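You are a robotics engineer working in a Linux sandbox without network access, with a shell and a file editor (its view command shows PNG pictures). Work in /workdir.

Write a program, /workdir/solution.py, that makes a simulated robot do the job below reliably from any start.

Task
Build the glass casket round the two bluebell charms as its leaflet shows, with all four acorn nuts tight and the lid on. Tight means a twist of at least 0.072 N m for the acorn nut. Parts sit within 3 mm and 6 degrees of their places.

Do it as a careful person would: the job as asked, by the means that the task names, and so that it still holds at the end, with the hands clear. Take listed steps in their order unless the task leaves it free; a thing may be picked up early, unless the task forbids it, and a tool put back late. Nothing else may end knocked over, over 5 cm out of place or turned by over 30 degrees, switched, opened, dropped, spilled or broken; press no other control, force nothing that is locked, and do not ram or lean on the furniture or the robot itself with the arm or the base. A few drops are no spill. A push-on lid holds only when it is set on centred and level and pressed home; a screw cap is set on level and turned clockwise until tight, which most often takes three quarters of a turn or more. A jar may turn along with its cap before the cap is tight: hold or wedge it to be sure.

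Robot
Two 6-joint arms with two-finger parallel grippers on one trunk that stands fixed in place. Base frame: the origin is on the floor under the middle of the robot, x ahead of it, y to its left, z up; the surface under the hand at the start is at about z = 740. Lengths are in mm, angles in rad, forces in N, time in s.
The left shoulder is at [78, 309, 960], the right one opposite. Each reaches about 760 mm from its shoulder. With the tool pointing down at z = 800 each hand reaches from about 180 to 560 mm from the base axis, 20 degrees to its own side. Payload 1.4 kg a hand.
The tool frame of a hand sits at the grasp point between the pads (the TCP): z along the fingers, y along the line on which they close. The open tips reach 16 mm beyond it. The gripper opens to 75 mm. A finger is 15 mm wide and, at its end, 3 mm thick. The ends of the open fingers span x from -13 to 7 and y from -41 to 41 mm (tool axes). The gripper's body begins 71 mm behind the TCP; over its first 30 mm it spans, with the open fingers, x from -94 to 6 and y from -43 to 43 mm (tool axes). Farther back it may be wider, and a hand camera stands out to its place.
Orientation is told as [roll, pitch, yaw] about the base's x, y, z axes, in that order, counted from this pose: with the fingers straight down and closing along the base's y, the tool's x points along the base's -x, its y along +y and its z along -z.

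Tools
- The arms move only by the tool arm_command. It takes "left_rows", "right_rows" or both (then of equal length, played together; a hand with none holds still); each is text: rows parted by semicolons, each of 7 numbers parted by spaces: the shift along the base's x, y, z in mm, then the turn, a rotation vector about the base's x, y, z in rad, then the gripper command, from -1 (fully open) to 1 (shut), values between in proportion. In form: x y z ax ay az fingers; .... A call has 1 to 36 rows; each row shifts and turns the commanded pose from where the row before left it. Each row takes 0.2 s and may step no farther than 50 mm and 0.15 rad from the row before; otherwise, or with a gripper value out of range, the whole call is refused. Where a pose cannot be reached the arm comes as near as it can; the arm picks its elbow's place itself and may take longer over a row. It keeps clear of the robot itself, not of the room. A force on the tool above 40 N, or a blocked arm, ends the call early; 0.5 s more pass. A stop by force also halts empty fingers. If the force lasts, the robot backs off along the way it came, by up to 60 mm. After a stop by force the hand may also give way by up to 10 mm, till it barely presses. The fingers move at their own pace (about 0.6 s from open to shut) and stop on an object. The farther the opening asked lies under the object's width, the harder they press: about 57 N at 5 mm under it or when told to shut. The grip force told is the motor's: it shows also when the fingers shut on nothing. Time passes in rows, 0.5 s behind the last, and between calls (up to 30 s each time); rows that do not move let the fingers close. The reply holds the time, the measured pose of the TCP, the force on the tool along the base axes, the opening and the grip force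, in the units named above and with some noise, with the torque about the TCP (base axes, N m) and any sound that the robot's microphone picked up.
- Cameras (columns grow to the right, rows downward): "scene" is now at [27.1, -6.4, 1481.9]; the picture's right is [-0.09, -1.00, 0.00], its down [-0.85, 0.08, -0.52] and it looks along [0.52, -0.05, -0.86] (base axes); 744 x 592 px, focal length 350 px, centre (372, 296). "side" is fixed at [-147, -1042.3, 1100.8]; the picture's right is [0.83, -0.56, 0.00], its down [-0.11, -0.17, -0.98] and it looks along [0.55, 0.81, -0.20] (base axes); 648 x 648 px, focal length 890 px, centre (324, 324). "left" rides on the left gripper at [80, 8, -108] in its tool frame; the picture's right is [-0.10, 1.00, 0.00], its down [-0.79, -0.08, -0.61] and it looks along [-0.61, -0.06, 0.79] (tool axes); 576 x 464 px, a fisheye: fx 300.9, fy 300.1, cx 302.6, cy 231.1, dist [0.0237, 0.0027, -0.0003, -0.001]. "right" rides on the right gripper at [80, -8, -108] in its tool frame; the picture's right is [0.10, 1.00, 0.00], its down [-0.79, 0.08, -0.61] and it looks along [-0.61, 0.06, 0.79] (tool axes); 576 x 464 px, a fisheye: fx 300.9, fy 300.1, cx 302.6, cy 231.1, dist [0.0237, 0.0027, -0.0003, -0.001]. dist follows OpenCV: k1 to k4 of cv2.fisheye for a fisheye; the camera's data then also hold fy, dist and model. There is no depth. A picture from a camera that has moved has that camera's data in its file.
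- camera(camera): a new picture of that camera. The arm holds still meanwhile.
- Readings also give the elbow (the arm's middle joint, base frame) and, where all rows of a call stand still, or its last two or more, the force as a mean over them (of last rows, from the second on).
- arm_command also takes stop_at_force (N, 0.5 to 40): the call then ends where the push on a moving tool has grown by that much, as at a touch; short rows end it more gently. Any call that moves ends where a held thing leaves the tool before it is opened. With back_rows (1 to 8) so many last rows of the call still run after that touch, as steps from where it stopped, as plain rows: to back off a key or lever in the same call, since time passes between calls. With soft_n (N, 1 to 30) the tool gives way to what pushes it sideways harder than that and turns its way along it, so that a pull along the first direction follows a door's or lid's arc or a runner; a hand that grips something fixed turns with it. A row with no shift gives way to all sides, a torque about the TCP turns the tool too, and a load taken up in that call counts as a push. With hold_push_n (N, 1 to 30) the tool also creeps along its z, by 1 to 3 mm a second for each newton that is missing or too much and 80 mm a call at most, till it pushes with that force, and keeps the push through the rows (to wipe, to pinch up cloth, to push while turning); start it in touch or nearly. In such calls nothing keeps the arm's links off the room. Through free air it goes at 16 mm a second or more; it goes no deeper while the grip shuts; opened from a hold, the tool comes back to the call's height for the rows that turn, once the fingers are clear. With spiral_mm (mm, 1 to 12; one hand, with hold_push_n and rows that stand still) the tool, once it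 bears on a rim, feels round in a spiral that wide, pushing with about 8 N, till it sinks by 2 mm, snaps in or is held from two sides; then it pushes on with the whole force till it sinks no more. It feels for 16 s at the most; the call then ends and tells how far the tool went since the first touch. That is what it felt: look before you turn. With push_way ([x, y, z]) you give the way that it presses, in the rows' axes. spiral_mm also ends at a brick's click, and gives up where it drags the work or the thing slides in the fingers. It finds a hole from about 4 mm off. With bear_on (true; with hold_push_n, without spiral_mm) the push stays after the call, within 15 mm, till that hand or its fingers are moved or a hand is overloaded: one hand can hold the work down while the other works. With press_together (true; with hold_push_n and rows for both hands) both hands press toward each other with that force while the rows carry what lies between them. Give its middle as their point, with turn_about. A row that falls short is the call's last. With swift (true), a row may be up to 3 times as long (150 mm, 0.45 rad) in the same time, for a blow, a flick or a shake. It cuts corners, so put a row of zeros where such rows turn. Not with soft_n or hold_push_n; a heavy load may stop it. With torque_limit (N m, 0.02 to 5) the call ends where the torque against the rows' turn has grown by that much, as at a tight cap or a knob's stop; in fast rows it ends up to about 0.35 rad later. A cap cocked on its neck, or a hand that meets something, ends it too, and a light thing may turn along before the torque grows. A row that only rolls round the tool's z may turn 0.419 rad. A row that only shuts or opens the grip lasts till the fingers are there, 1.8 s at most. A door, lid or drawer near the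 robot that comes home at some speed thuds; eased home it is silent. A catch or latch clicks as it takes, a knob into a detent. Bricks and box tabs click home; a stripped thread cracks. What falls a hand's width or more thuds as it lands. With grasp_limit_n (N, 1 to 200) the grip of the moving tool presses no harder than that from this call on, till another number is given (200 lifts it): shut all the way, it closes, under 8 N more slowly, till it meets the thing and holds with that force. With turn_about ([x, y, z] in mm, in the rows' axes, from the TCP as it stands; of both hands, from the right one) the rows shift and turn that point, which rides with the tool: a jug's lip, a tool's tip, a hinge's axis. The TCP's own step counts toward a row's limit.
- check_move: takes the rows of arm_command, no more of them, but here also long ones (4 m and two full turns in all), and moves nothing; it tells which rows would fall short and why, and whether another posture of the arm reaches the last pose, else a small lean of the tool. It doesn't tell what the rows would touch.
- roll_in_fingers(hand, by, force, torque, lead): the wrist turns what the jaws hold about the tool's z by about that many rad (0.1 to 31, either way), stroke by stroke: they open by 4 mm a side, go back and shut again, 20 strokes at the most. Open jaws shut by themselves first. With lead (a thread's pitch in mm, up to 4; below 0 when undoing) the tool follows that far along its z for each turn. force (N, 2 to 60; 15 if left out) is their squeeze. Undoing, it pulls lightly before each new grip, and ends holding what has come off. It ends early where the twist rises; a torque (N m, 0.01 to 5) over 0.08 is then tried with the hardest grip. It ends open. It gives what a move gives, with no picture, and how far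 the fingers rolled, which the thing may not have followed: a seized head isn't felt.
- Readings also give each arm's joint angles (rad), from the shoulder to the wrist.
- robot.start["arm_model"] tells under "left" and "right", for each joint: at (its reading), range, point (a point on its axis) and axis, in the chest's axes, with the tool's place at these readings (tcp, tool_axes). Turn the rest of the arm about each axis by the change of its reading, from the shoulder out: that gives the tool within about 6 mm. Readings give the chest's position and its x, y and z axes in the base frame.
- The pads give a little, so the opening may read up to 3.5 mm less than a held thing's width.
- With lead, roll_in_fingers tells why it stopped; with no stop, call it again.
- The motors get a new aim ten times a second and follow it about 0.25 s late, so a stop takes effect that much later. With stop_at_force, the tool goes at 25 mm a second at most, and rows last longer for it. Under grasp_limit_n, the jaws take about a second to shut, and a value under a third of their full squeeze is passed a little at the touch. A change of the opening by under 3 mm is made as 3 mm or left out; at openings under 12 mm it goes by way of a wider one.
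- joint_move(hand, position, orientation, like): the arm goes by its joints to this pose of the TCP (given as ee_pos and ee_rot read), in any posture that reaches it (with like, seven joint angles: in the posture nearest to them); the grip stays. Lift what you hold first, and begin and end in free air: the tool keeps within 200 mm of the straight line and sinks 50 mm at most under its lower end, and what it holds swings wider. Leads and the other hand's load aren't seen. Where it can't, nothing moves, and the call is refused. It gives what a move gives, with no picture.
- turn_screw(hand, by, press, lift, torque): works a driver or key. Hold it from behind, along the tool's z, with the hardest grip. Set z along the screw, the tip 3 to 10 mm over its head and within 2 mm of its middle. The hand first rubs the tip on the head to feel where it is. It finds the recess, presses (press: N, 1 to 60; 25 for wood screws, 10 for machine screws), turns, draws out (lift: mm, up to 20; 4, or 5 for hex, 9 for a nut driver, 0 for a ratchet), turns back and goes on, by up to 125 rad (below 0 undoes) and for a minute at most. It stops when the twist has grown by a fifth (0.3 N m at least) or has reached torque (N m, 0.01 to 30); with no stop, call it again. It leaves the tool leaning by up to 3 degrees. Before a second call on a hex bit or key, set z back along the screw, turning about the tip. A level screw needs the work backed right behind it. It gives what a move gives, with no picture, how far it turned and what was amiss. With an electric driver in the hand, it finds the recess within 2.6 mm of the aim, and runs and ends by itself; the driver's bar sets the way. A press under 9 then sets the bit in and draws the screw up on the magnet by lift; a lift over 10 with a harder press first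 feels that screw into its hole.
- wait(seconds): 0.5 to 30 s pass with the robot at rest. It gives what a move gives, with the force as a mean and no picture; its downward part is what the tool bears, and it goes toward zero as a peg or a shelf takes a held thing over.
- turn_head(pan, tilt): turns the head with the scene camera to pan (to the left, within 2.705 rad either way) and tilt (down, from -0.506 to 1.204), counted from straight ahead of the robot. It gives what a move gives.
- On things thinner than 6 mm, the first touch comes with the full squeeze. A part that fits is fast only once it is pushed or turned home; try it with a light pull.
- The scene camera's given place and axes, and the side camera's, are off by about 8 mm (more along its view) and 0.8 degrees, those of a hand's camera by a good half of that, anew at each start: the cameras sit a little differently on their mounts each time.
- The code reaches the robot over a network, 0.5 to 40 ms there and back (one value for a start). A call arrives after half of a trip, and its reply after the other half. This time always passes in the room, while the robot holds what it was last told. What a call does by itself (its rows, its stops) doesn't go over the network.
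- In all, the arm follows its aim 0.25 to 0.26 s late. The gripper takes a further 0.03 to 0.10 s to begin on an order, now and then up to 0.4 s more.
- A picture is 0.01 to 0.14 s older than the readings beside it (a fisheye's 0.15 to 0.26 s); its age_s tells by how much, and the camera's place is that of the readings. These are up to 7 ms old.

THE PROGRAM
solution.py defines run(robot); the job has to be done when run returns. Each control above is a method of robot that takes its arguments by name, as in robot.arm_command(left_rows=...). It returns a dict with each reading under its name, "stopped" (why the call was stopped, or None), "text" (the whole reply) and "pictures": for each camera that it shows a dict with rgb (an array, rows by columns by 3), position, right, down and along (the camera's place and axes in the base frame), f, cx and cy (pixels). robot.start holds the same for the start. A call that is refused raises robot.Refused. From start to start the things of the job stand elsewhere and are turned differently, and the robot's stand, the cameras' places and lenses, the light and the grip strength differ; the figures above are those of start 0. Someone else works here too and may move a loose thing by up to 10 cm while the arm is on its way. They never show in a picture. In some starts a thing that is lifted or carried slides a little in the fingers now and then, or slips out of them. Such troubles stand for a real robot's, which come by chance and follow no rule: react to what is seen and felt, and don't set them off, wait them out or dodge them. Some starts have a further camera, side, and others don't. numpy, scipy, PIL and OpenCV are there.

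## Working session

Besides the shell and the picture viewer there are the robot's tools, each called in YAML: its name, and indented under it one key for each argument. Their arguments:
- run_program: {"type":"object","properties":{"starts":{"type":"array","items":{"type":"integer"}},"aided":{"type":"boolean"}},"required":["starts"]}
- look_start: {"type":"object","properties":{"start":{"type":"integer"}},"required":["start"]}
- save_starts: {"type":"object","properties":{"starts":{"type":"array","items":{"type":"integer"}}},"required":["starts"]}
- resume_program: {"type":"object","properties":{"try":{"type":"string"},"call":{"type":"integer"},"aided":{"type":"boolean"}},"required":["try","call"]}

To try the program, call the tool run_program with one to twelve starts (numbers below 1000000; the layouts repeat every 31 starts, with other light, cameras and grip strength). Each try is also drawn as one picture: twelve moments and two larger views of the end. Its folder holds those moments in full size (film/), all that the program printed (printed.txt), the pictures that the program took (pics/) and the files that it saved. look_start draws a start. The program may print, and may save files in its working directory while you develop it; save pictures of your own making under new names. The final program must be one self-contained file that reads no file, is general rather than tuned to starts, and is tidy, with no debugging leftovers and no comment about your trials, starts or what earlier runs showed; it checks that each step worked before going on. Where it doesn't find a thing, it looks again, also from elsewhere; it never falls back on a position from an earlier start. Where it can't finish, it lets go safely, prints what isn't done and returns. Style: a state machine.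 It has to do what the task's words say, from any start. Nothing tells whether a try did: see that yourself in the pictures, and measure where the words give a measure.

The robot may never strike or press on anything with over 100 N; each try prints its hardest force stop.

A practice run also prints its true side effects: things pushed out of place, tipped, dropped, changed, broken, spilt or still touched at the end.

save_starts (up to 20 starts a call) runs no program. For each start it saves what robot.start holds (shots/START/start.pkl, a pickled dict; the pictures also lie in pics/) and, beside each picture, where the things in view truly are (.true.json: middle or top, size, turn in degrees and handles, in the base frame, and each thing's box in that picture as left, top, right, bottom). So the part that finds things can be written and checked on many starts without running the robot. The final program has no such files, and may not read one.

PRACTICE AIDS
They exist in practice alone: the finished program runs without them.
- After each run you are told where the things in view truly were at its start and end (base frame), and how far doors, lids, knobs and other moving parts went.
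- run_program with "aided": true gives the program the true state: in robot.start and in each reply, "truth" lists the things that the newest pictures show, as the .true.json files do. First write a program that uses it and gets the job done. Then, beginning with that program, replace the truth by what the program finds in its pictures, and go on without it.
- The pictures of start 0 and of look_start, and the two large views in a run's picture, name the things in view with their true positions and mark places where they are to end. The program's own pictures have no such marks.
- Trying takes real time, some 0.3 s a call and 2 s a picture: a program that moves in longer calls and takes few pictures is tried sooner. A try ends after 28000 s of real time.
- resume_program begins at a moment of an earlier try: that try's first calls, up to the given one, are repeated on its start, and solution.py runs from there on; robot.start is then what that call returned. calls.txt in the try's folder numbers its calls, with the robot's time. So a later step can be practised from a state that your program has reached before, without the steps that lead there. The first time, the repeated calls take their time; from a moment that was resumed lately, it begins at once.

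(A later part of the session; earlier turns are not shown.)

```bash
cd /workdir && cat src/j_square.py && cat dev/exp.py && cat dev/dbg.py
```

```text
# ---------------------------------------------------------------- charms that have turned in their recesses

PINCH_OPENING, PINCH_REACH, PINCH_FORCE = 21, 31.3, 5


def bail_pinch(seat, turn):
    """The hand's pose in the casket with its fingers to both sides of a bail at that turn. They lean clear of the rim."""
    end, way = np.sign(seat[0, 3]), np.sign(seat[1, 0])
    T = hand_pose((0, 0, 0), -way * np.pi / 2, -6 * DEG, 4 * DEG * end * way)
    return shift(*(seat[0, 3] - way * PINCH_REACH * turn, way * PINCH_REACH, FLOOR + 13.7) - T[:3, :3] @ TIP_CORNERS[0]) @ T


class Squarer(Fastener):
    """Reaches in through the rim and turns a charm by shutting the fingers on its bail."""

    def askew(self, charm):
        return wrap(heading(self.base.parts[charm]) - np.pi / 2, np.pi)

    def look_in(self, arm):
        """Looks through the rim how the charms lie, from the side that their bails point away from."""
        charms, views, arm.grip = self.scene.all("charm"), [], -1.0
        necks = np.mean([apply(charm.pose, (20, 0, BAIL[2])) for charm in charms], axis=0)
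        toward = wrap(heading(charms[0].pose) - arm.azimuth(necks))
        for aside in (1.3, 1.0, 0.7):
            arm.travel(arm.viewpoint(necks, toward - aside * np.sign(toward), distance=70))
            self.find_casket(arm)
            views.append(arm.look())
            register(views[-1], self.base)
        for view in views[:-1]:
            register(view, self.base)
        for charm in charms:
            fit = fit_on_cushion(views, charm, self.base)
            if fit.score < 0.18:
                raise Trouble("a charm is not seen through the rim")
            self.base.parts[charm] = inv(self.base.pose) @ fit.pose
        self.base.put(self.base.pose)

    def pinch_bail(self, arm, charm, lead):
        """Turns a charm to `lead`, or toward it by as much as the opening of the fingers allows."""
        now = self.askew(charm)
        pinch = bail_pinch(self.base.parts[charm], np.clip(lead, now - 7 * DEG, now + 7 * DEG))
        arm.grip = 1 - PINCH_OPENING / 37.5
        arm.travel(self.base.pose @ pinch @ shift(z=-62))
        for _ in range(2):
            self.find_casket(arm)
            arm.settle(self.base.pose @ pinch @ shift(z=-44), (0.6, 0.6, 2.5), 0.7 * DEG)
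        goal, self.base.anchor = self.base.pose @ pinch, None
        for height in (30, 16, 5):
            arm.glide(goal @ shift(z=-height), pace=6, hold=1)
            arm.settle(goal @ shift(z=-height), (1, 0.6, 2.5), 0.7 * DEG, 3)
        high = press_down(arm, goal, 0, beyond=1)
        say('   pinch', high, dif(goal, arm.pose), arm.push)
        if high < 3:
            arm.relax(-1)
            arm.shut(PINCH_FORCE)
            say('   pinched', dif(goal, arm.pose), arm.gap)
            arm.open_to(PINCH_OPENING)
        for height in (12, 30, 65):
            arm.glide(goal @ shift(z=-height), pace=6, hold=0)
def start_nut(self,arm,stud):
    yaws=self.stroke_range(arm,stud)[1:]
    global press_down
    press_down=lambda *a,**k:0
    for k in range(16):
        goal=self.on_stud(np.array([(-40,20,40,-20)[k%4],(30,-30)[k//4%2]]),yaws[0],12)
        arm.rise(10);arm.travel(shift(z=THREAD+28)@goal)
        arm.glide(shift(z=THREAD+13)@goal,pace=6,hold=1);arm.relax()
        arm.settle(shift(z=THREAD+12)@goal,(.5,.5,1.5),.8/90,8)
        n=len(DETAIL);self.ease_on(arm,goal)
        tell(' '.join(l.split('(')[1].split('|')[0]+'|' for l in DETAIL[n:] if 'ease' in l))
    raise SystemExit
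Fastener.start_nut=start_nut
import pickle, time, traceback, io, base64, zlib
np.set_printoptions(precision=2, suppress=True, linewidth=170)
LOG=[]
CALLS=[0]
def say(*a): print('[%d]'%CALLS[0],*[np.round(x,2) if isinstance(x,(float,np.floating)) else x for x in a])
def show(T): return '(%.1f %.1f %.1f yaw %.1f slant %.1f)'%(*T[:3,3],heading(T)/DEG,slant(T)/DEG)
def dif(A,B):
    e=between(A,B);return '(%.2f %.2f %.2f | %.2f %.2f %.2f)'%(*e[:3],*e[3:]/DEG)
class Spy:
    def __init__(s,r): s.r=r; s.start=r.start; s.Refused=r.Refused; s.last_truth=None; s.see(r.start)
    def see(s,rep):
        if rep.get('truth'): s.last_truth=rep['truth']
    def __getattr__(s,n):
        def f(**k):
            CALLS[0]+=1
            rep=getattr(s.r,n)(**k); s.see(rep)
            if rep.get('stopped'): say('STOP',n,rep['stopped'])
            if 'sound' in rep.get('text','') or 'hear' in rep.get('text',''): say('SOUND',[l for l in rep['text'].split('\n') if 'sound' in l or 'hear' in l])
            return rep
        return f
_look=Arm.look
def look(self,*a,**k):
    v=_look(self,*a,**k); v.index=CALLS[0]
    LOG.append(dict(index=v.index,arm=self.name,q=v.q,slack=v.slack,gap=v.gap,pose=v.pose,tool=self.pose,mount=self.mount,errors=self.errors.copy(),lens={k:x for k,x in v.picture.items()},
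        things=[(t.kind,t.pose.copy()) for t in self.scene.things],hold=self.hold,truth=self.rig.robot.last_truth))
    LOG[-1]['lens']['rgb']=cv2.imencode('.png',v.rgb)[1]
    return v
Arm.look=look
def dump(): pickle.dump(LOG,open('log.pkl','wb'))
class _P(pickle.Pickler):
    def persistent_id(s,o):
        if isinstance(o,type) and globals().get(o.__name__) is o: return o.__name__
        if isinstance(o,Spy): return '!robot'
        if isinstance(o,View): return ('!view',{k:v for k,v in o.picture.items() if k!='rgb'},cv2.imencode('.png',o.hidden)[1].tobytes())
def checkpoint(name,obj):
    f=io.BytesIO();_P(f).dump((CALLS[0],obj));open('ck_%s.pkl'%name,'wb').write(f.getvalue());say('CHECKPOINT',name)
def blank(lens,h):
    h=cv2.imdecode(np.frombuffer(h,np.uint8),0);v=View({**lens,'rgb':np.zeros(h.shape+(3,),np.uint8)});v.hidden=h;return v
def restore(robot,data=None):
    class U(pickle.Unpickler):
        def persistent_load(s,i): return robot if i=='!robot' else None if i=='!none' else blank(*i[1:]) if type(i) is tuple else globals()[i]
    CALLS[0],obj=U(io.BytesIO(data or zlib.decompress(base64.b64decode(RESUME[min(RESUME,key=lambda t:abs(t-robot.start['time']))])))).load()
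    w=obj[0];old=w.__dict__.pop('seated',[])
    for t in w.scene.things: t.__dict__.setdefault('seated',t in old);t.__dict__.setdefault('failures',[]);t.__dict__.setdefault('drags',0)
    for a in w.arms: a.__dict__.setdefault('rows_played',999)
    if not w.scene.all('guard'): w.scene.add('guard',np.eye(4))
    w.__dict__.setdefault('squarings',0);[t.__dict__.setdefault('hemmed_in',False) for t in w.scene.things];w.__dict__.setdefault('uncoverings',0);w.__dict__.setdefault('forgotten',[]);w.__dict__.setdefault('vain_searches',0);w.__dict__.setdefault('comebacks',0);w.__dict__.setdefault('bad_sites',[]);w.__dict__.setdefault('usual_cost',4)
    for t in w.scene.things: t.__dict__.setdefault('seat',w.base.parts.get(t));t.__dict__.setdefault('doubtful',False)
    upgrade_arms(w)
    return obj
def upgrade_arms(w):
    if len(w.left.errors)==25: return
    for a in w.arms:
        a.errors=np.r_[a.errors,np.zeros(6)];a.middle=np.array([400.,300*a.side,950]);_,points,axes=chain(a.side,inverse(a.side,hand_pose(a.middle,0))[0]);a.trim=np.cross(axes,points-a.middle).T
    if w.sightings:
        old=np.array(w.anchors)[:,:3].copy()
        for _ in range(3): w._solve()
        T=rigid_match(old,np.array(w.anchors)[:,:3])
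        for t in w.scene.things+[w.site]*bool(w.site):
            if t.kind not in('slab','guard'): t.pose=T@t.pose
        w.head_error=T@w.head_error;w.scene.outline=apply(T,np.c_[w.scene.outline,0*w.scene.outline[:,0]])[:,:2].astype(np.float32)
def truth_of(robot,name): return [t for t in robot.last_truth if t['name']==name]
def truth_survey(rig):
    robot=rig.robot;sc=rig.scene
    for a in rig.arms: a.swing([hand_pose((230,470*a.side,970),.7*a.side)]);a.parked=True
    rig.call('turn_head',pan=0,tilt=.95);robot.camera(camera='scene')
    for n,k,z in(('casket base','base',740),('casket rim','rim',757),('casket lid','lid',740),('velvet cushion','cushion',740),('casket rim','rim board',740),('acorn board','nut board',740)):
        for t in truth_of(robot,n): sc.add(k,flat(*t['centre'][:2],z,(t['yaw']+90*(k=='nut board'))*DEG))
    ps=sorted(truth_of(robot,'long pane')+truth_of(robot,'short pane'),key=lambda t:t['centre'][0])
    c=np.mean([t['centre'] for t in ps],0);R=sc.add('rack',flat(*c[:2],740,ps[0]['yaw']*DEG))
    for k,t in enumerate(ps): R.parts[sc.add(t['name'],R.pose@shift(0,(k-1.5)*48,8))]=shift(0,(k-1.5)*48,8)
    for t in truth_of(robot,'bluebell charm'):
        T=flat(*t['centre'][:2],t['centre'][2]-6,t['yaw']*DEG+np.pi/2);sc.add('charm',T)
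    for t in truth_of(robot,'acorn nut'):
        sc.add('nut',shift(*t['centre'])@pose(rz(t['yaw']*DEG)@rx(t['tilt']*DEG))@shift(z=-9))
def guarded(f):
    def run(robot):
        t0=time.time()
        try: f(Spy(robot))
        except Exception: print(traceback.format_exc()[-600:])
        finally: dump();say('real time',time.time()-t0)
    return run
MOVES=[]
_send=Arm.send
def send(self,aims,hold=2,**o):
    q0=self.q;r=_send(self,aims,hold,**o)
    MOVES.append(dict(call=CALLS[0],arm=self.name,known=self.aim_known,q0=q0,q=self.q,qa=inverse(self.side,self.aim)[0],n=len(aims),hold=hold,force=self.force,pose=self.pose,gap=self.gap,opt=o));return r
Arm.send=send
_dump=dump
def dump(): _dump();pickle.dump(MOVES,open('moves.pkl','wb'))
_sight=sight
def sight(rig,view,thing,*a,**k):
    old=thing.pose;an=thing.anchor;r=_sight(rig,view,thing,*a,**k)
    if not QUIET or not r: say('sight',view.arm.name,thing.kind,r,dif(old,thing.pose),an,thing.anchor)
    return r
QUIET=False
_say=say
DETAIL=[]
def say(*a):
    line='[%d] '%CALLS[0]+' '.join(str(np.round(x,2) if isinstance(x,(float,np.floating)) else x) for x in a)
    DETAIL.append(line)
    if not QUIET: print(line)
def tell(*a): say(*a);QUIET and print(DETAIL[-1])
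_dump2=dump
def dump(): _dump2();open('detail.txt','w').write('\n'.join(DETAIL)+'\n')
def sight(rig,view,thing,*a,**k):
    old=thing.pose;an=thing.anchor;r=_sight(rig,view,thing,*a,**k);say('sight',view.arm.name,thing.kind,r,dif(old,thing.pose),an,thing.anchor);return r
```

```bash
cd /workdir && cat src/k_builder.py && wc -l src/*.py
```

```text
# ---------------------------------------------------------------- the job

CUSHION_SEATS = [flat(0, 0, FLOOR, turn) for turn in HALVES]
SLOTS = {"long pane": [flat(0, y, FLOOR, 0) for y in (37, -37)], "short pane": [flat(x, 0, FLOOR, np.pi / 2) for x in (57, -57)]}
RIM_SEATS = [flat(0, 0, POST_TOP, turn) for turn in HALVES]
LID_SEATS = [flat(0, 0, POST_TOP - 2, turn) for turn in HALVES]
BAIL_TIP, PANE_FACE, SQUARE = 35.2, 35.5, 3.2 * DEG
FOOTPRINT = np.array(patch(65, 45, 4, 16))
SITE_MARKS = np.c_[np.vstack([STUDS, (0, 37), (0, -37), (57, 0), (-57, 0)]), np.zeros(8)]
# How far from its seat a part may be seen: mm across, mm up, degrees of tilt and of turn. A pane's seat is felt rather than seen.
BOUNDS = {"cushion": (1.8, 1.5, 2, 2.5), "charm": (2, 1.6, 3.5, 4), "long pane": (4, 8, 6, 6), "short pane": (4, 8, 6, 6),
          "rim": (6, 3, 2.5, 5), "lid": (2, 1.8, 2, 2.5)}
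SETBACKS_IN_A_ROW, SETBACKS_IN_ALL, IDLE_STEPS = 10, 45, 130


class Builder(Squarer):
    """The states. Each does one piece of the job, checks it, and names the state that follows."""

    def __init__(self, robot):
        super().__init__(robot)
        self.nuts, self.tight = {}, set()
        self.lost, self.interrupted = [], None
        self.usual_cost, self.bad_sites = np.inf, []
        self.progress = self.setbacks = self.recent_setbacks = self.idle_steps = self.comebacks = self.uncoverings = self.squarings = 0

    def step(self, state):
        self.attempt = None
        try:
            following = getattr(self, state)()
        except Exception as trouble:
            print("%s: %s" % (state, trouble))
            say(*[] if isinstance(trouble, Trouble) else [print(traceback.format_exc()[-900:])])
            self.note_setback(state, trouble)
            following = "recover"
        self.idle_steps += 1
        progress = sum(thing.seated for thing in self.scene.things) + len(self.tight)
        if progress > self.progress:
            self.progress, self.recent_setbacks, self.idle_steps = progress, 0, 0
        if following is None or state == "give_up":
            return None
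        if self.recent_setbacks > SETBACKS_IN_A_ROW or self.setbacks > SETBACKS_IN_ALL or self.idle_steps > IDLE_STEPS:
            return "give_up"
        return "bring_back" if following in ("fit_charms", "fit_panes", "fit_nuts", "tighten_nuts") and self.astray() else following

    def note_setback(self, state, trouble):
        self.setbacks, self.recent_setbacks = self.setbacks + 1, self.recent_setbacks + 1
        if isinstance(trouble, Lost) and trouble.thing not in self.lost:
            self.lost.append(trouble.thing)
        if isinstance(trouble, Astray):
            self.bad_sites.append(self.base.pose)
        if self.attempt is not None:
            thing, chosen = self.attempt
            thing.failures.append((chosen.arm, chosen.grip))
        if state != "recover":
            self.interrupted = state

    def unseated(self, *kinds):
        return [thing for thing in self.scene.all(*kinds) if not thing.seated]

    def survey(self):
        self.take_stock()
        self.calibrate_arms()
        return "find_parts"

    def find_parts(self):
        if self.missing():
            self.search_table((self.scene.all("nut board") + [self.base])[0].place)
        return "place_base"

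    def site_cost(self, T):
        """What speaks against a pose of the casket: each stud needs an upright hand, and both arms must get at it."""
        points = apply(T, SITE_MARKS)[:, :2]
        studs = np.min([norm(points[:4] - shoulder(side)[:2], axis=1) for side in (1, -1)], axis=0)
        if studs.max() > 490:
            return np.inf
        pane_arm, rim_arm = (self.nearest_arm(self.scene.one(kind).place) for kind in ("rack", "rim"))
        slots = norm(points[4:] - shoulder(pane_arm.side)[:2], axis=1)
        over = np.r_[studs - 415, (studs - 460) * 3, (slots - 450) * 0.6, (rim_arm.distance(T[:3, 3]) - 470) * 0.6, (290 - points[:4, 0]) * 1.5]
        edge = self.scene.inside(apply(T, np.c_[CORNERS * (65, 45), np.zeros(4)])).min()
        # The arms get in each other's way unless the casket stands across the robot's midline.
        ahead, aside, askew = T[0, 3], abs(T[1, 3]), wrap(heading(T) - np.pi / 2, np.pi) / DEG
        crossing = (aside / 25) ** 2 + (askew / 12) ** 2 + max(aside + 1.1 * (ahead - 370) - 100, 0) ** 2 / 10
        tried = sum(norm((T - bad)[:2, 3]) < 25 and abs(wrap(heading(T) - heading(bad), np.pi)) < 0.2 for bad in self.bad_sites)
        return (np.maximum(over, 0) ** 2).sum() / 150 + crossing + max(20 - edge, 0) / 2 + max(6 - edge, 0) ** 2 + 30 * tried

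    def sites(self):
        """Poses for the casket with their costs, the best first. None is turned from its present pose by over a quarter."""
        now = heading(self.base.pose)
        poses = [flat(x, y, TABLE, now + wrap(yaw - now, np.pi))
                 for x, y, yaw in itertools.product(range(280, 471, 10), range(-160, 161, 10), np.arange(12) * np.pi / 12)]
        return sorted(((T, self.site_cost(T)) for T in poses), key=lambda site: site[1])

    def choose_site(self):
        loose, rack = self.unseated("cushion", "lid", *SMALL), self.scene.one("rack")
        chosen, least = None, np.inf
        for T, cost in self.sites():
            if cost >= least:
                break
            points = apply(T, FOOTPRINT)
            room = self.scene.clearance(points, [self.base, *self.base.parts, *loose], table=False)
            if room > 4:
                cost += max(25 - room, 0) / 3 + max(60 - rack.distance(points).min(), 0) / 6
                cost += sum(4 for thing in loose if thing.distance(points).min() < 20)
                chosen, least = (T, cost) if cost < least else (chosen, least)
        if chosen is None:
            raise Trouble("no room to build the casket")
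        say('site', show(chosen), least)
        return Thing("base", chosen)

    def place_base(self):
        self.site = self.site or self.choose_site()
        miss = between(self.base.pose, self.site.pose)
        if norm(miss[:2]) < 10 and abs(wrap(miss[5], np.pi)) < 0.12:
            self.site, self.usual_cost = None, self.site_cost(self.base.pose)
            return "fit_cushion"
        points = apply(self.site.pose, FOOTPRINT)
        in_the_way = [thing for thing in self.unseated("cushion", "lid", *SMALL) if self.carrier(thing) is None and thing.distance(points).min() < 20]
        if in_the_way:
            self.put_aside(in_the_way[0])
            return "place_base"
        chosen = plan(self, self.base, [(self.site.pose @ pose(rz(turn)), 0) for turn in HALVES])
        if chosen is None:
            self.free(self.base)
            return "place_base"
        self.shift_to(self.base, chosen)
        self.look_again(chosen.arm, self.base)
        return "place_base"

    def astray(self):
        """Whether the casket has been moved to a much worse place, and is in a state to be carried or slid."""
        movable = not self.unseated("rim") or not any(part.kind in PANES for part in self.base.parts)
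        return movable and self.comebacks < 4 and len(self.tight) < 4 and self.site_cost(self.base.pose) > self.usual_cost + 8

    def bring_back(self):
        self.comebacks += 1
        if self.unseated("rim"):
            return "place_base"
        loose, now = self.unseated("lid", "nut"), self.site_cost(self.base.pose)
        sites = [(T, cost + min(self.slide_cost(self.base, T), self.slide_cost(self.base, T, loose) + 6))
                 for T, cost in self.sites()[:250] if cost < now - 3]
        chosen = plan(self, self.base, sites, casket_grips())
        if chosen is None:
            self.usual_cost = now
            return "fit_nuts"
        self.site = Thing("base", chosen.target)
        for thing in loose:
            if self.slide_cost(self.base, chosen.target, set(self.scene.things) - {thing}) == np.inf:
                self.put_aside(thing)
        self.site = None
        self.drag(self.base, chosen)
        self.usual_cost = max(self.usual_cost, self.site_cost(chosen.target))
        return "fit_nuts"

    def seat_of(self, chosen):
        return inv(self.base.pose) @ chosen.target

    def leave(self, arm, seat, opening):
        """Lets go of a part in the casket, and looks at it."""
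        thing = arm.held
        self.base.parts[thing] = thing.seat = seat
        thing.doubtful = True
        release(arm, opening, 50)
        self.base.put(self.base.pose)
        self.judge(arm, thing)

    def judge(self, arm, thing):
        """A part counts as seated if it is seen within its bounds, which widen a little with each miss."""
        thing.seated = False
        found = self.inspect(arm, thing)
        thing.doubtful = False
        miss, misses = between(thing.seat, found), min(thing.misses, 2)
        offsets = np.array([norm(miss[:2]), miss[2], norm(miss[3:5]) / DEG, abs(miss[5]) / DEG])
        thing.seated = (offsets < np.array(BOUNDS[thing.kind]) * (1 + 0.2 * misses)).all()
        if thing.kind == "charm":
            thing.seated &= abs(apply(found, (BAIL_TIP, 0, 0))[1]) < PANE_FACE + 0.5 + 0.3 * misses
        if not thing.seated or thing.kind in ("cushion", "charm"):
            self.base.parts[thing] = found
            self.base.put(self.base.pose)
        if not thing.seated:
            thing.misses += 1
            raise Trouble("the %s is not in its place" % thing.kind)

    def check_parts(self):
        """After a setback, looks at the parts in the casket that have not been seen to sit well since."""
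        for thing in [part for part in self.base.parts if part.doubtful]:
            arm = self.nearest_arm(thing.place)
            arm.grip = -1.0
            arm.travel(arm.viewpoint(thing.middle, 0.65, distance=70))
            self.judge(arm, thing)
        return "fit_cushion"

    def fit_cushion(self):
        for cushion in self.unseated("cushion"):
            chosen = self.plan_for(cushion, CUSHION_SEATS)
            seat, arm = self.seat_of(chosen), self.fetch(cushion, chosen)
            self.line_up(arm, seat, 3.5, 0.6)
            self.leave(arm, seat, 66)
        return "fit_charms"

    def charm_seats(self):
        """The free recesses. Both bails point across the casket toward the robot, and keep clear of the panes."""
        charms, cushion = self.scene.all("charm"), self.base.parts[self.scene.one("cushion")]
        taken = [self.base.parts[charm] for charm in charms if charm.seated]
        way = np.sign(taken[0][1, 0] if taken else -self.base.pose[0, 1])
        return [flat(x, np.clip(-0.7 * way, y - 0.45, y + 0.45), FLOOR + RECESS_FLOOR, way * np.pi / 2)
                for x, y, _ in apply(cushion, [(RECESS, 0, 0), (-RECESS, 0, 0)]) if all(x * seat[0, 3] < 0 for seat in taken)]

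    def fit_charms(self):
        charms = self.unseated("charm")
        if not charms:
            return "fit_panes"
        charm = min(charms, key=lambda charm: (norm((charm.place - self.base.place)[:2]) > 60, pick_cost(self, charm)))
        chosen = self.plan_for(charm, self.charm_seats())
        seat, arm = self.seat_of(chosen), self.fetch(charm, chosen)
        self.line_up(arm, seat, 3.8, 0.6)
        self.leave(arm, seat, 40)
        return "fit_charms"

    def free_slots(self, kind):
        taken = [self.base.parts[pane][:3, 3] for pane in self.scene.all(kind) if pane.seated]
        return [slot for slot in SLOTS[kind] if all(norm(slot[:3, 3] - place) > 5 for place in taken)]

    def faces_bails(self, slot):
        return any(slot[1, 3] * seat[1, 0] > 30 for part, seat in self.base.parts.items() if part.kind == "charm")

    def fit_panes(self):
        """The pane next to the bails goes in first, before anything can jolt a charm into its way."""
        rack, panes = self.scene.one("rack"), self.unseated(*SLOTS)
        if not panes:
            return "return_rack"
        plans = [(plan(self, pane, [(self.base.pose @ slot @ pose(rz(turn)), 0) for turn in HALVES], end_cost=seating_cost), pane, slot)
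                 for pane in [pane for pane in panes if pane in self.base.parts] or panes for slot in self.free_slots(pane.kind)]
        chosen, pane, _ = min(plans, key=lambda entry: np.inf if entry[0] is None else entry[0].cost - 15 * self.faces_bails(entry[2]))
        if chosen is None or chosen.cost > 30 and pane in rack.parts:
            sliding = self.plan_rack() if pane in rack.parts else None
            if sliding is not None or chosen is None:
                self.drag(rack, sliding)
                return "fit_panes"
        seat, arm = self.seat_of(chosen), self.fetch(pane, chosen)
        self.insert(arm, seat, POST_TOP - FLOOR, 0.5)
        self.leave(arm, seat, 12)
        return "fit_panes"

    def return_rack(self):
        if self.rack_home is None:
            return "gather_nuts"
        away = between(self.rack_home, self.scene.one("rack").pose)
        chosen = self.plan_rack_home() if norm(away[:2]) > 38 or abs(away[5]) > 22 * DEG else None
        if chosen is None:
            return "gather_nuts"
        self.drag(self.scene.one("rack"), chosen)
        return "return_rack"

    def gather_nuts(self):
        """Brings far nuts near while the rim is still there to rake with."""
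        for nut in self.unseated("nut") if self.unseated("rim") else ():
            if pick_cost(self, nut) > 12:
                if not nut.studied:
                    self.study(nut)
                chosen = self.uprighting(nut, self.arms) or plan(self, nut, self.resting_poses(nut))
                if chosen is None or chosen.cost > 40 + 30 * self.recent_setbacks:
                    self.free(nut)
                else:
                    self.shift_to(nut, chosen)
                    self.study(nut)
                return "gather_nuts"
        return "fit_rim"

    def fit_rim(self):
        for rim in self.unseated("rim"):
            chosen = self.plan_for(rim, RIM_SEATS)
            seat, arm = self.seat_of(chosen), self.fetch(rim, chosen)
            self.insert(arm, seat, STUD_TOP - POST_TOP, 0.6)
            self.leave(arm, seat, 24)
        return "fit_nuts"

    def fit_nuts(self):
        for k, nut in self.nuts.items():
            if nut not in self.tight:
                self.run_down(nut, STUDS[k])
        free = [k for k in range(4) if k not in self.nuts]
        if not free:
            return "tighten_nuts"
        k, nut = min(itertools.product(free, self.unseated("nut")),
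                     key=lambda pair: self.stud_arm(STUDS[pair[0]]).distance(pair[1].middle))
        arm = self.fetch(nut, self.plan_nut(nut, STUDS[k]))
        nut.turned, nut.tried = 0.0, []
        try:
            self.start_nut(arm, STUDS[k])
        except Lost:
            # A nut that has left the fingers right over its stud may have stayed there. The next grip will tell.
            if arm.held is not None or norm((arm.pose[:3, 3] - self.stud_place(STUDS[k]))[:2]) > 6:
                raise
        self.nuts[k], nut.seated, self.base.parts[nut] = nut, True, flat(*STUDS[k], NUT_SEAT, 0)
        self.base.put(self.base.pose)
        return "fit_nuts"

    def tighten_nuts(self):
        for k in (0, 2, 1, 3):
            if self.nuts[k] not in self.tight:
                self.tighten(self.nuts[k], STUDS[k])
                self.tight.add(self.nuts[k])
        return "square_charms"

    def square_charms(self):
        """The work on the nuts can jolt a charm askew. It is turned back before the lid goes on."""
        leads = {}
        while self.squarings < 8 and self.unseated("lid"):
            self.squarings += 1
            arm = self.nearest_arm(self.base.place)
            self.look_in(arm)
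            charm = max(self.scene.all("charm"), key=lambda charm: abs(self.askew(charm)))
            say('   askew', [round(self.askew(charm) / DEG, 1) for charm in self.scene.all("charm")])
            if abs(self.askew(charm)) < SQUARE:
                break
            leads[charm] = np.clip(leads[charm] - 0.7 * self.askew(charm), -0.08, 0.08) if charm in leads else 0.0
            self.pinch_bail(arm, charm, leads[charm])
        return "fit_lid"

    def fit_lid(self):
        for lid in self.unseated("lid"):
            chosen = self.plan_for(lid, LID_SEATS)
            seat, arm = self.seat_of(chosen), self.fetch(lid, chosen)
            self.insert(arm, seat, 6, 0.6, 22)
            self.leave(arm, seat, 34)
        return "finish"

    def finish(self):
        for arm in self.arms:
            arm.grip = -1.0
            arm.park()
        return None

    def clear_hands(self):
        for arm in self.arms:
            if arm.busy or arm.room(arm.pose) < 10:
                if arm.held is None and arm.gap > 3:
                    arm.open_to(max(arm.gap, 26))
                arm.rise(40)
            arm.busy = False
        for arm in self.arms:
            if arm.held is not None:
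                arm.returns += 1
                if arm.returns < 3:
                    self.put_back(arm)
                else:
                    self.lost.append(arm.held)
                    self.let_go(arm)

    def forget(self, thing):
        """Takes a charm or nut out of the scene, to be sought anew."""
        self.scene.things.remove(thing)
        self.forgotten.append(thing)
        self.base.parts.pop(thing, None)
        self.nuts = {k: nut for k, nut in self.nuts.items() if nut is not thing}

    def find_pane(self, pane):
        """Looks whether a pane has dropped into one of the casket's slots or back into its groove."""
        rack = self.scene.one("rack")
        for holder, seats in ((self.base, SLOTS[pane.kind]), (rack, [rack.parts.get(pane, pane.groove)])):
            holder.parts.pop(pane, None)
            for seat in seats:
                if all(norm((seat - other)[:3, 3]) > 5 for other in holder.parts.values()):
                    T = holder.pose @ seat
                    view = self.look_at(T[:3, 3] + 25 * UP, wrap(heading(T) + np.pi / 2 - self.nearest_arm(T[:3, 3]).azimuth(T[:3, 3]), np.pi), 70)
                    sight(self, view, holder)
                    fit = best(refine([view], pane.shape, holder.pose @ seat @ shift(x), (6, 0.5, 0.5, 0.05, 0.005, 0.005), axes=T[:3, :3])
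                               for x in (range(-18, 19, 6) if holder is rack else [0]))
                    say('   pane', holder.kind, fit.score, dif(T, fit.pose))
                    if fit.score > 0.4:
                        holder.parts[pane] = inv(holder.pose) @ fit.pose
                        return holder.put(holder.pose)
        raise Lost(pane, "is not found")

    def recover(self):
        """Gets the hands free and clear, and finds again what was lost."""
        self.clear_hands()
        near = self.base.place
        while self.lost:
            thing = self.lost[-1]
            if thing.kind in SMALL and thing in self.scene.things:
                self.forget(thing)
                near = thing.middle
            elif thing.kind in PANES:
                self.find_pane(thing)
            elif thing.kind in LARGE:
                self.base.parts.pop(thing, None)
                self.find_again(thing)
                self.doubt_around(thing.place)
            self.lost.pop()
        if self.interrupted != "survey" and self.missing():
            if self.vain_searches > 2 * self.uncoverings:
                self.uncoverings, near = self.uncoverings + 1, self.scene.one("lid").place
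                self.uncover(self.scene.one("lid"))
            self.search_table(near, self.interrupted != "find_parts")
        for nut in self.unseated("nut"):
            if nut.hemmed_in and not stands(nut):
                self.lift_out(nut)
        if self.interrupted == "fit_panes" and any(map(self.faces_bails, self.free_slots("long pane"))):
            for charm in self.scene.all("charm"):
                charm.doubtful, charm.misses = charm.seated or charm.doubtful, 2
        return self.interrupted if self.interrupted in ("survey", "find_parts", "place_base", "finish") else "check_parts"

    def give_up(self):
        lacking = [thing.kind for thing in self.unseated("cushion", "charm", *SLOTS, "rim", "nut", "lid")] + self.missing()
        print("Not done. Not in place: %s. Nuts tight: %d of 4." % (", ".join(lacking) or "nothing", len(self.tight)))
        for _ in range(4):
            with contextlib.suppress(Trouble):
                self.clear_hands()
                return self.finish()


def run(robot):
    builder, state = Builder(robot), "survey"
    while state is not None:
        state = builder.step(state)
   186 src/a_geometry.py
   309 src/b_vision.py
   197 src/c_shapes.py
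   316 src/d_arm.py
   297 src/e_scene.py
   180 src/f_chart.py
   144 src/f_sight.py
   133 src/f_small.py
   260 src/g_handling.py
   232 src/g_survey.py
   342 src/h_worker.py
   217 src/i_reach.py
   275 src/j_nuts.py
    61 src/j_square.py
   418 src/k_builder.py
  3567 total
```

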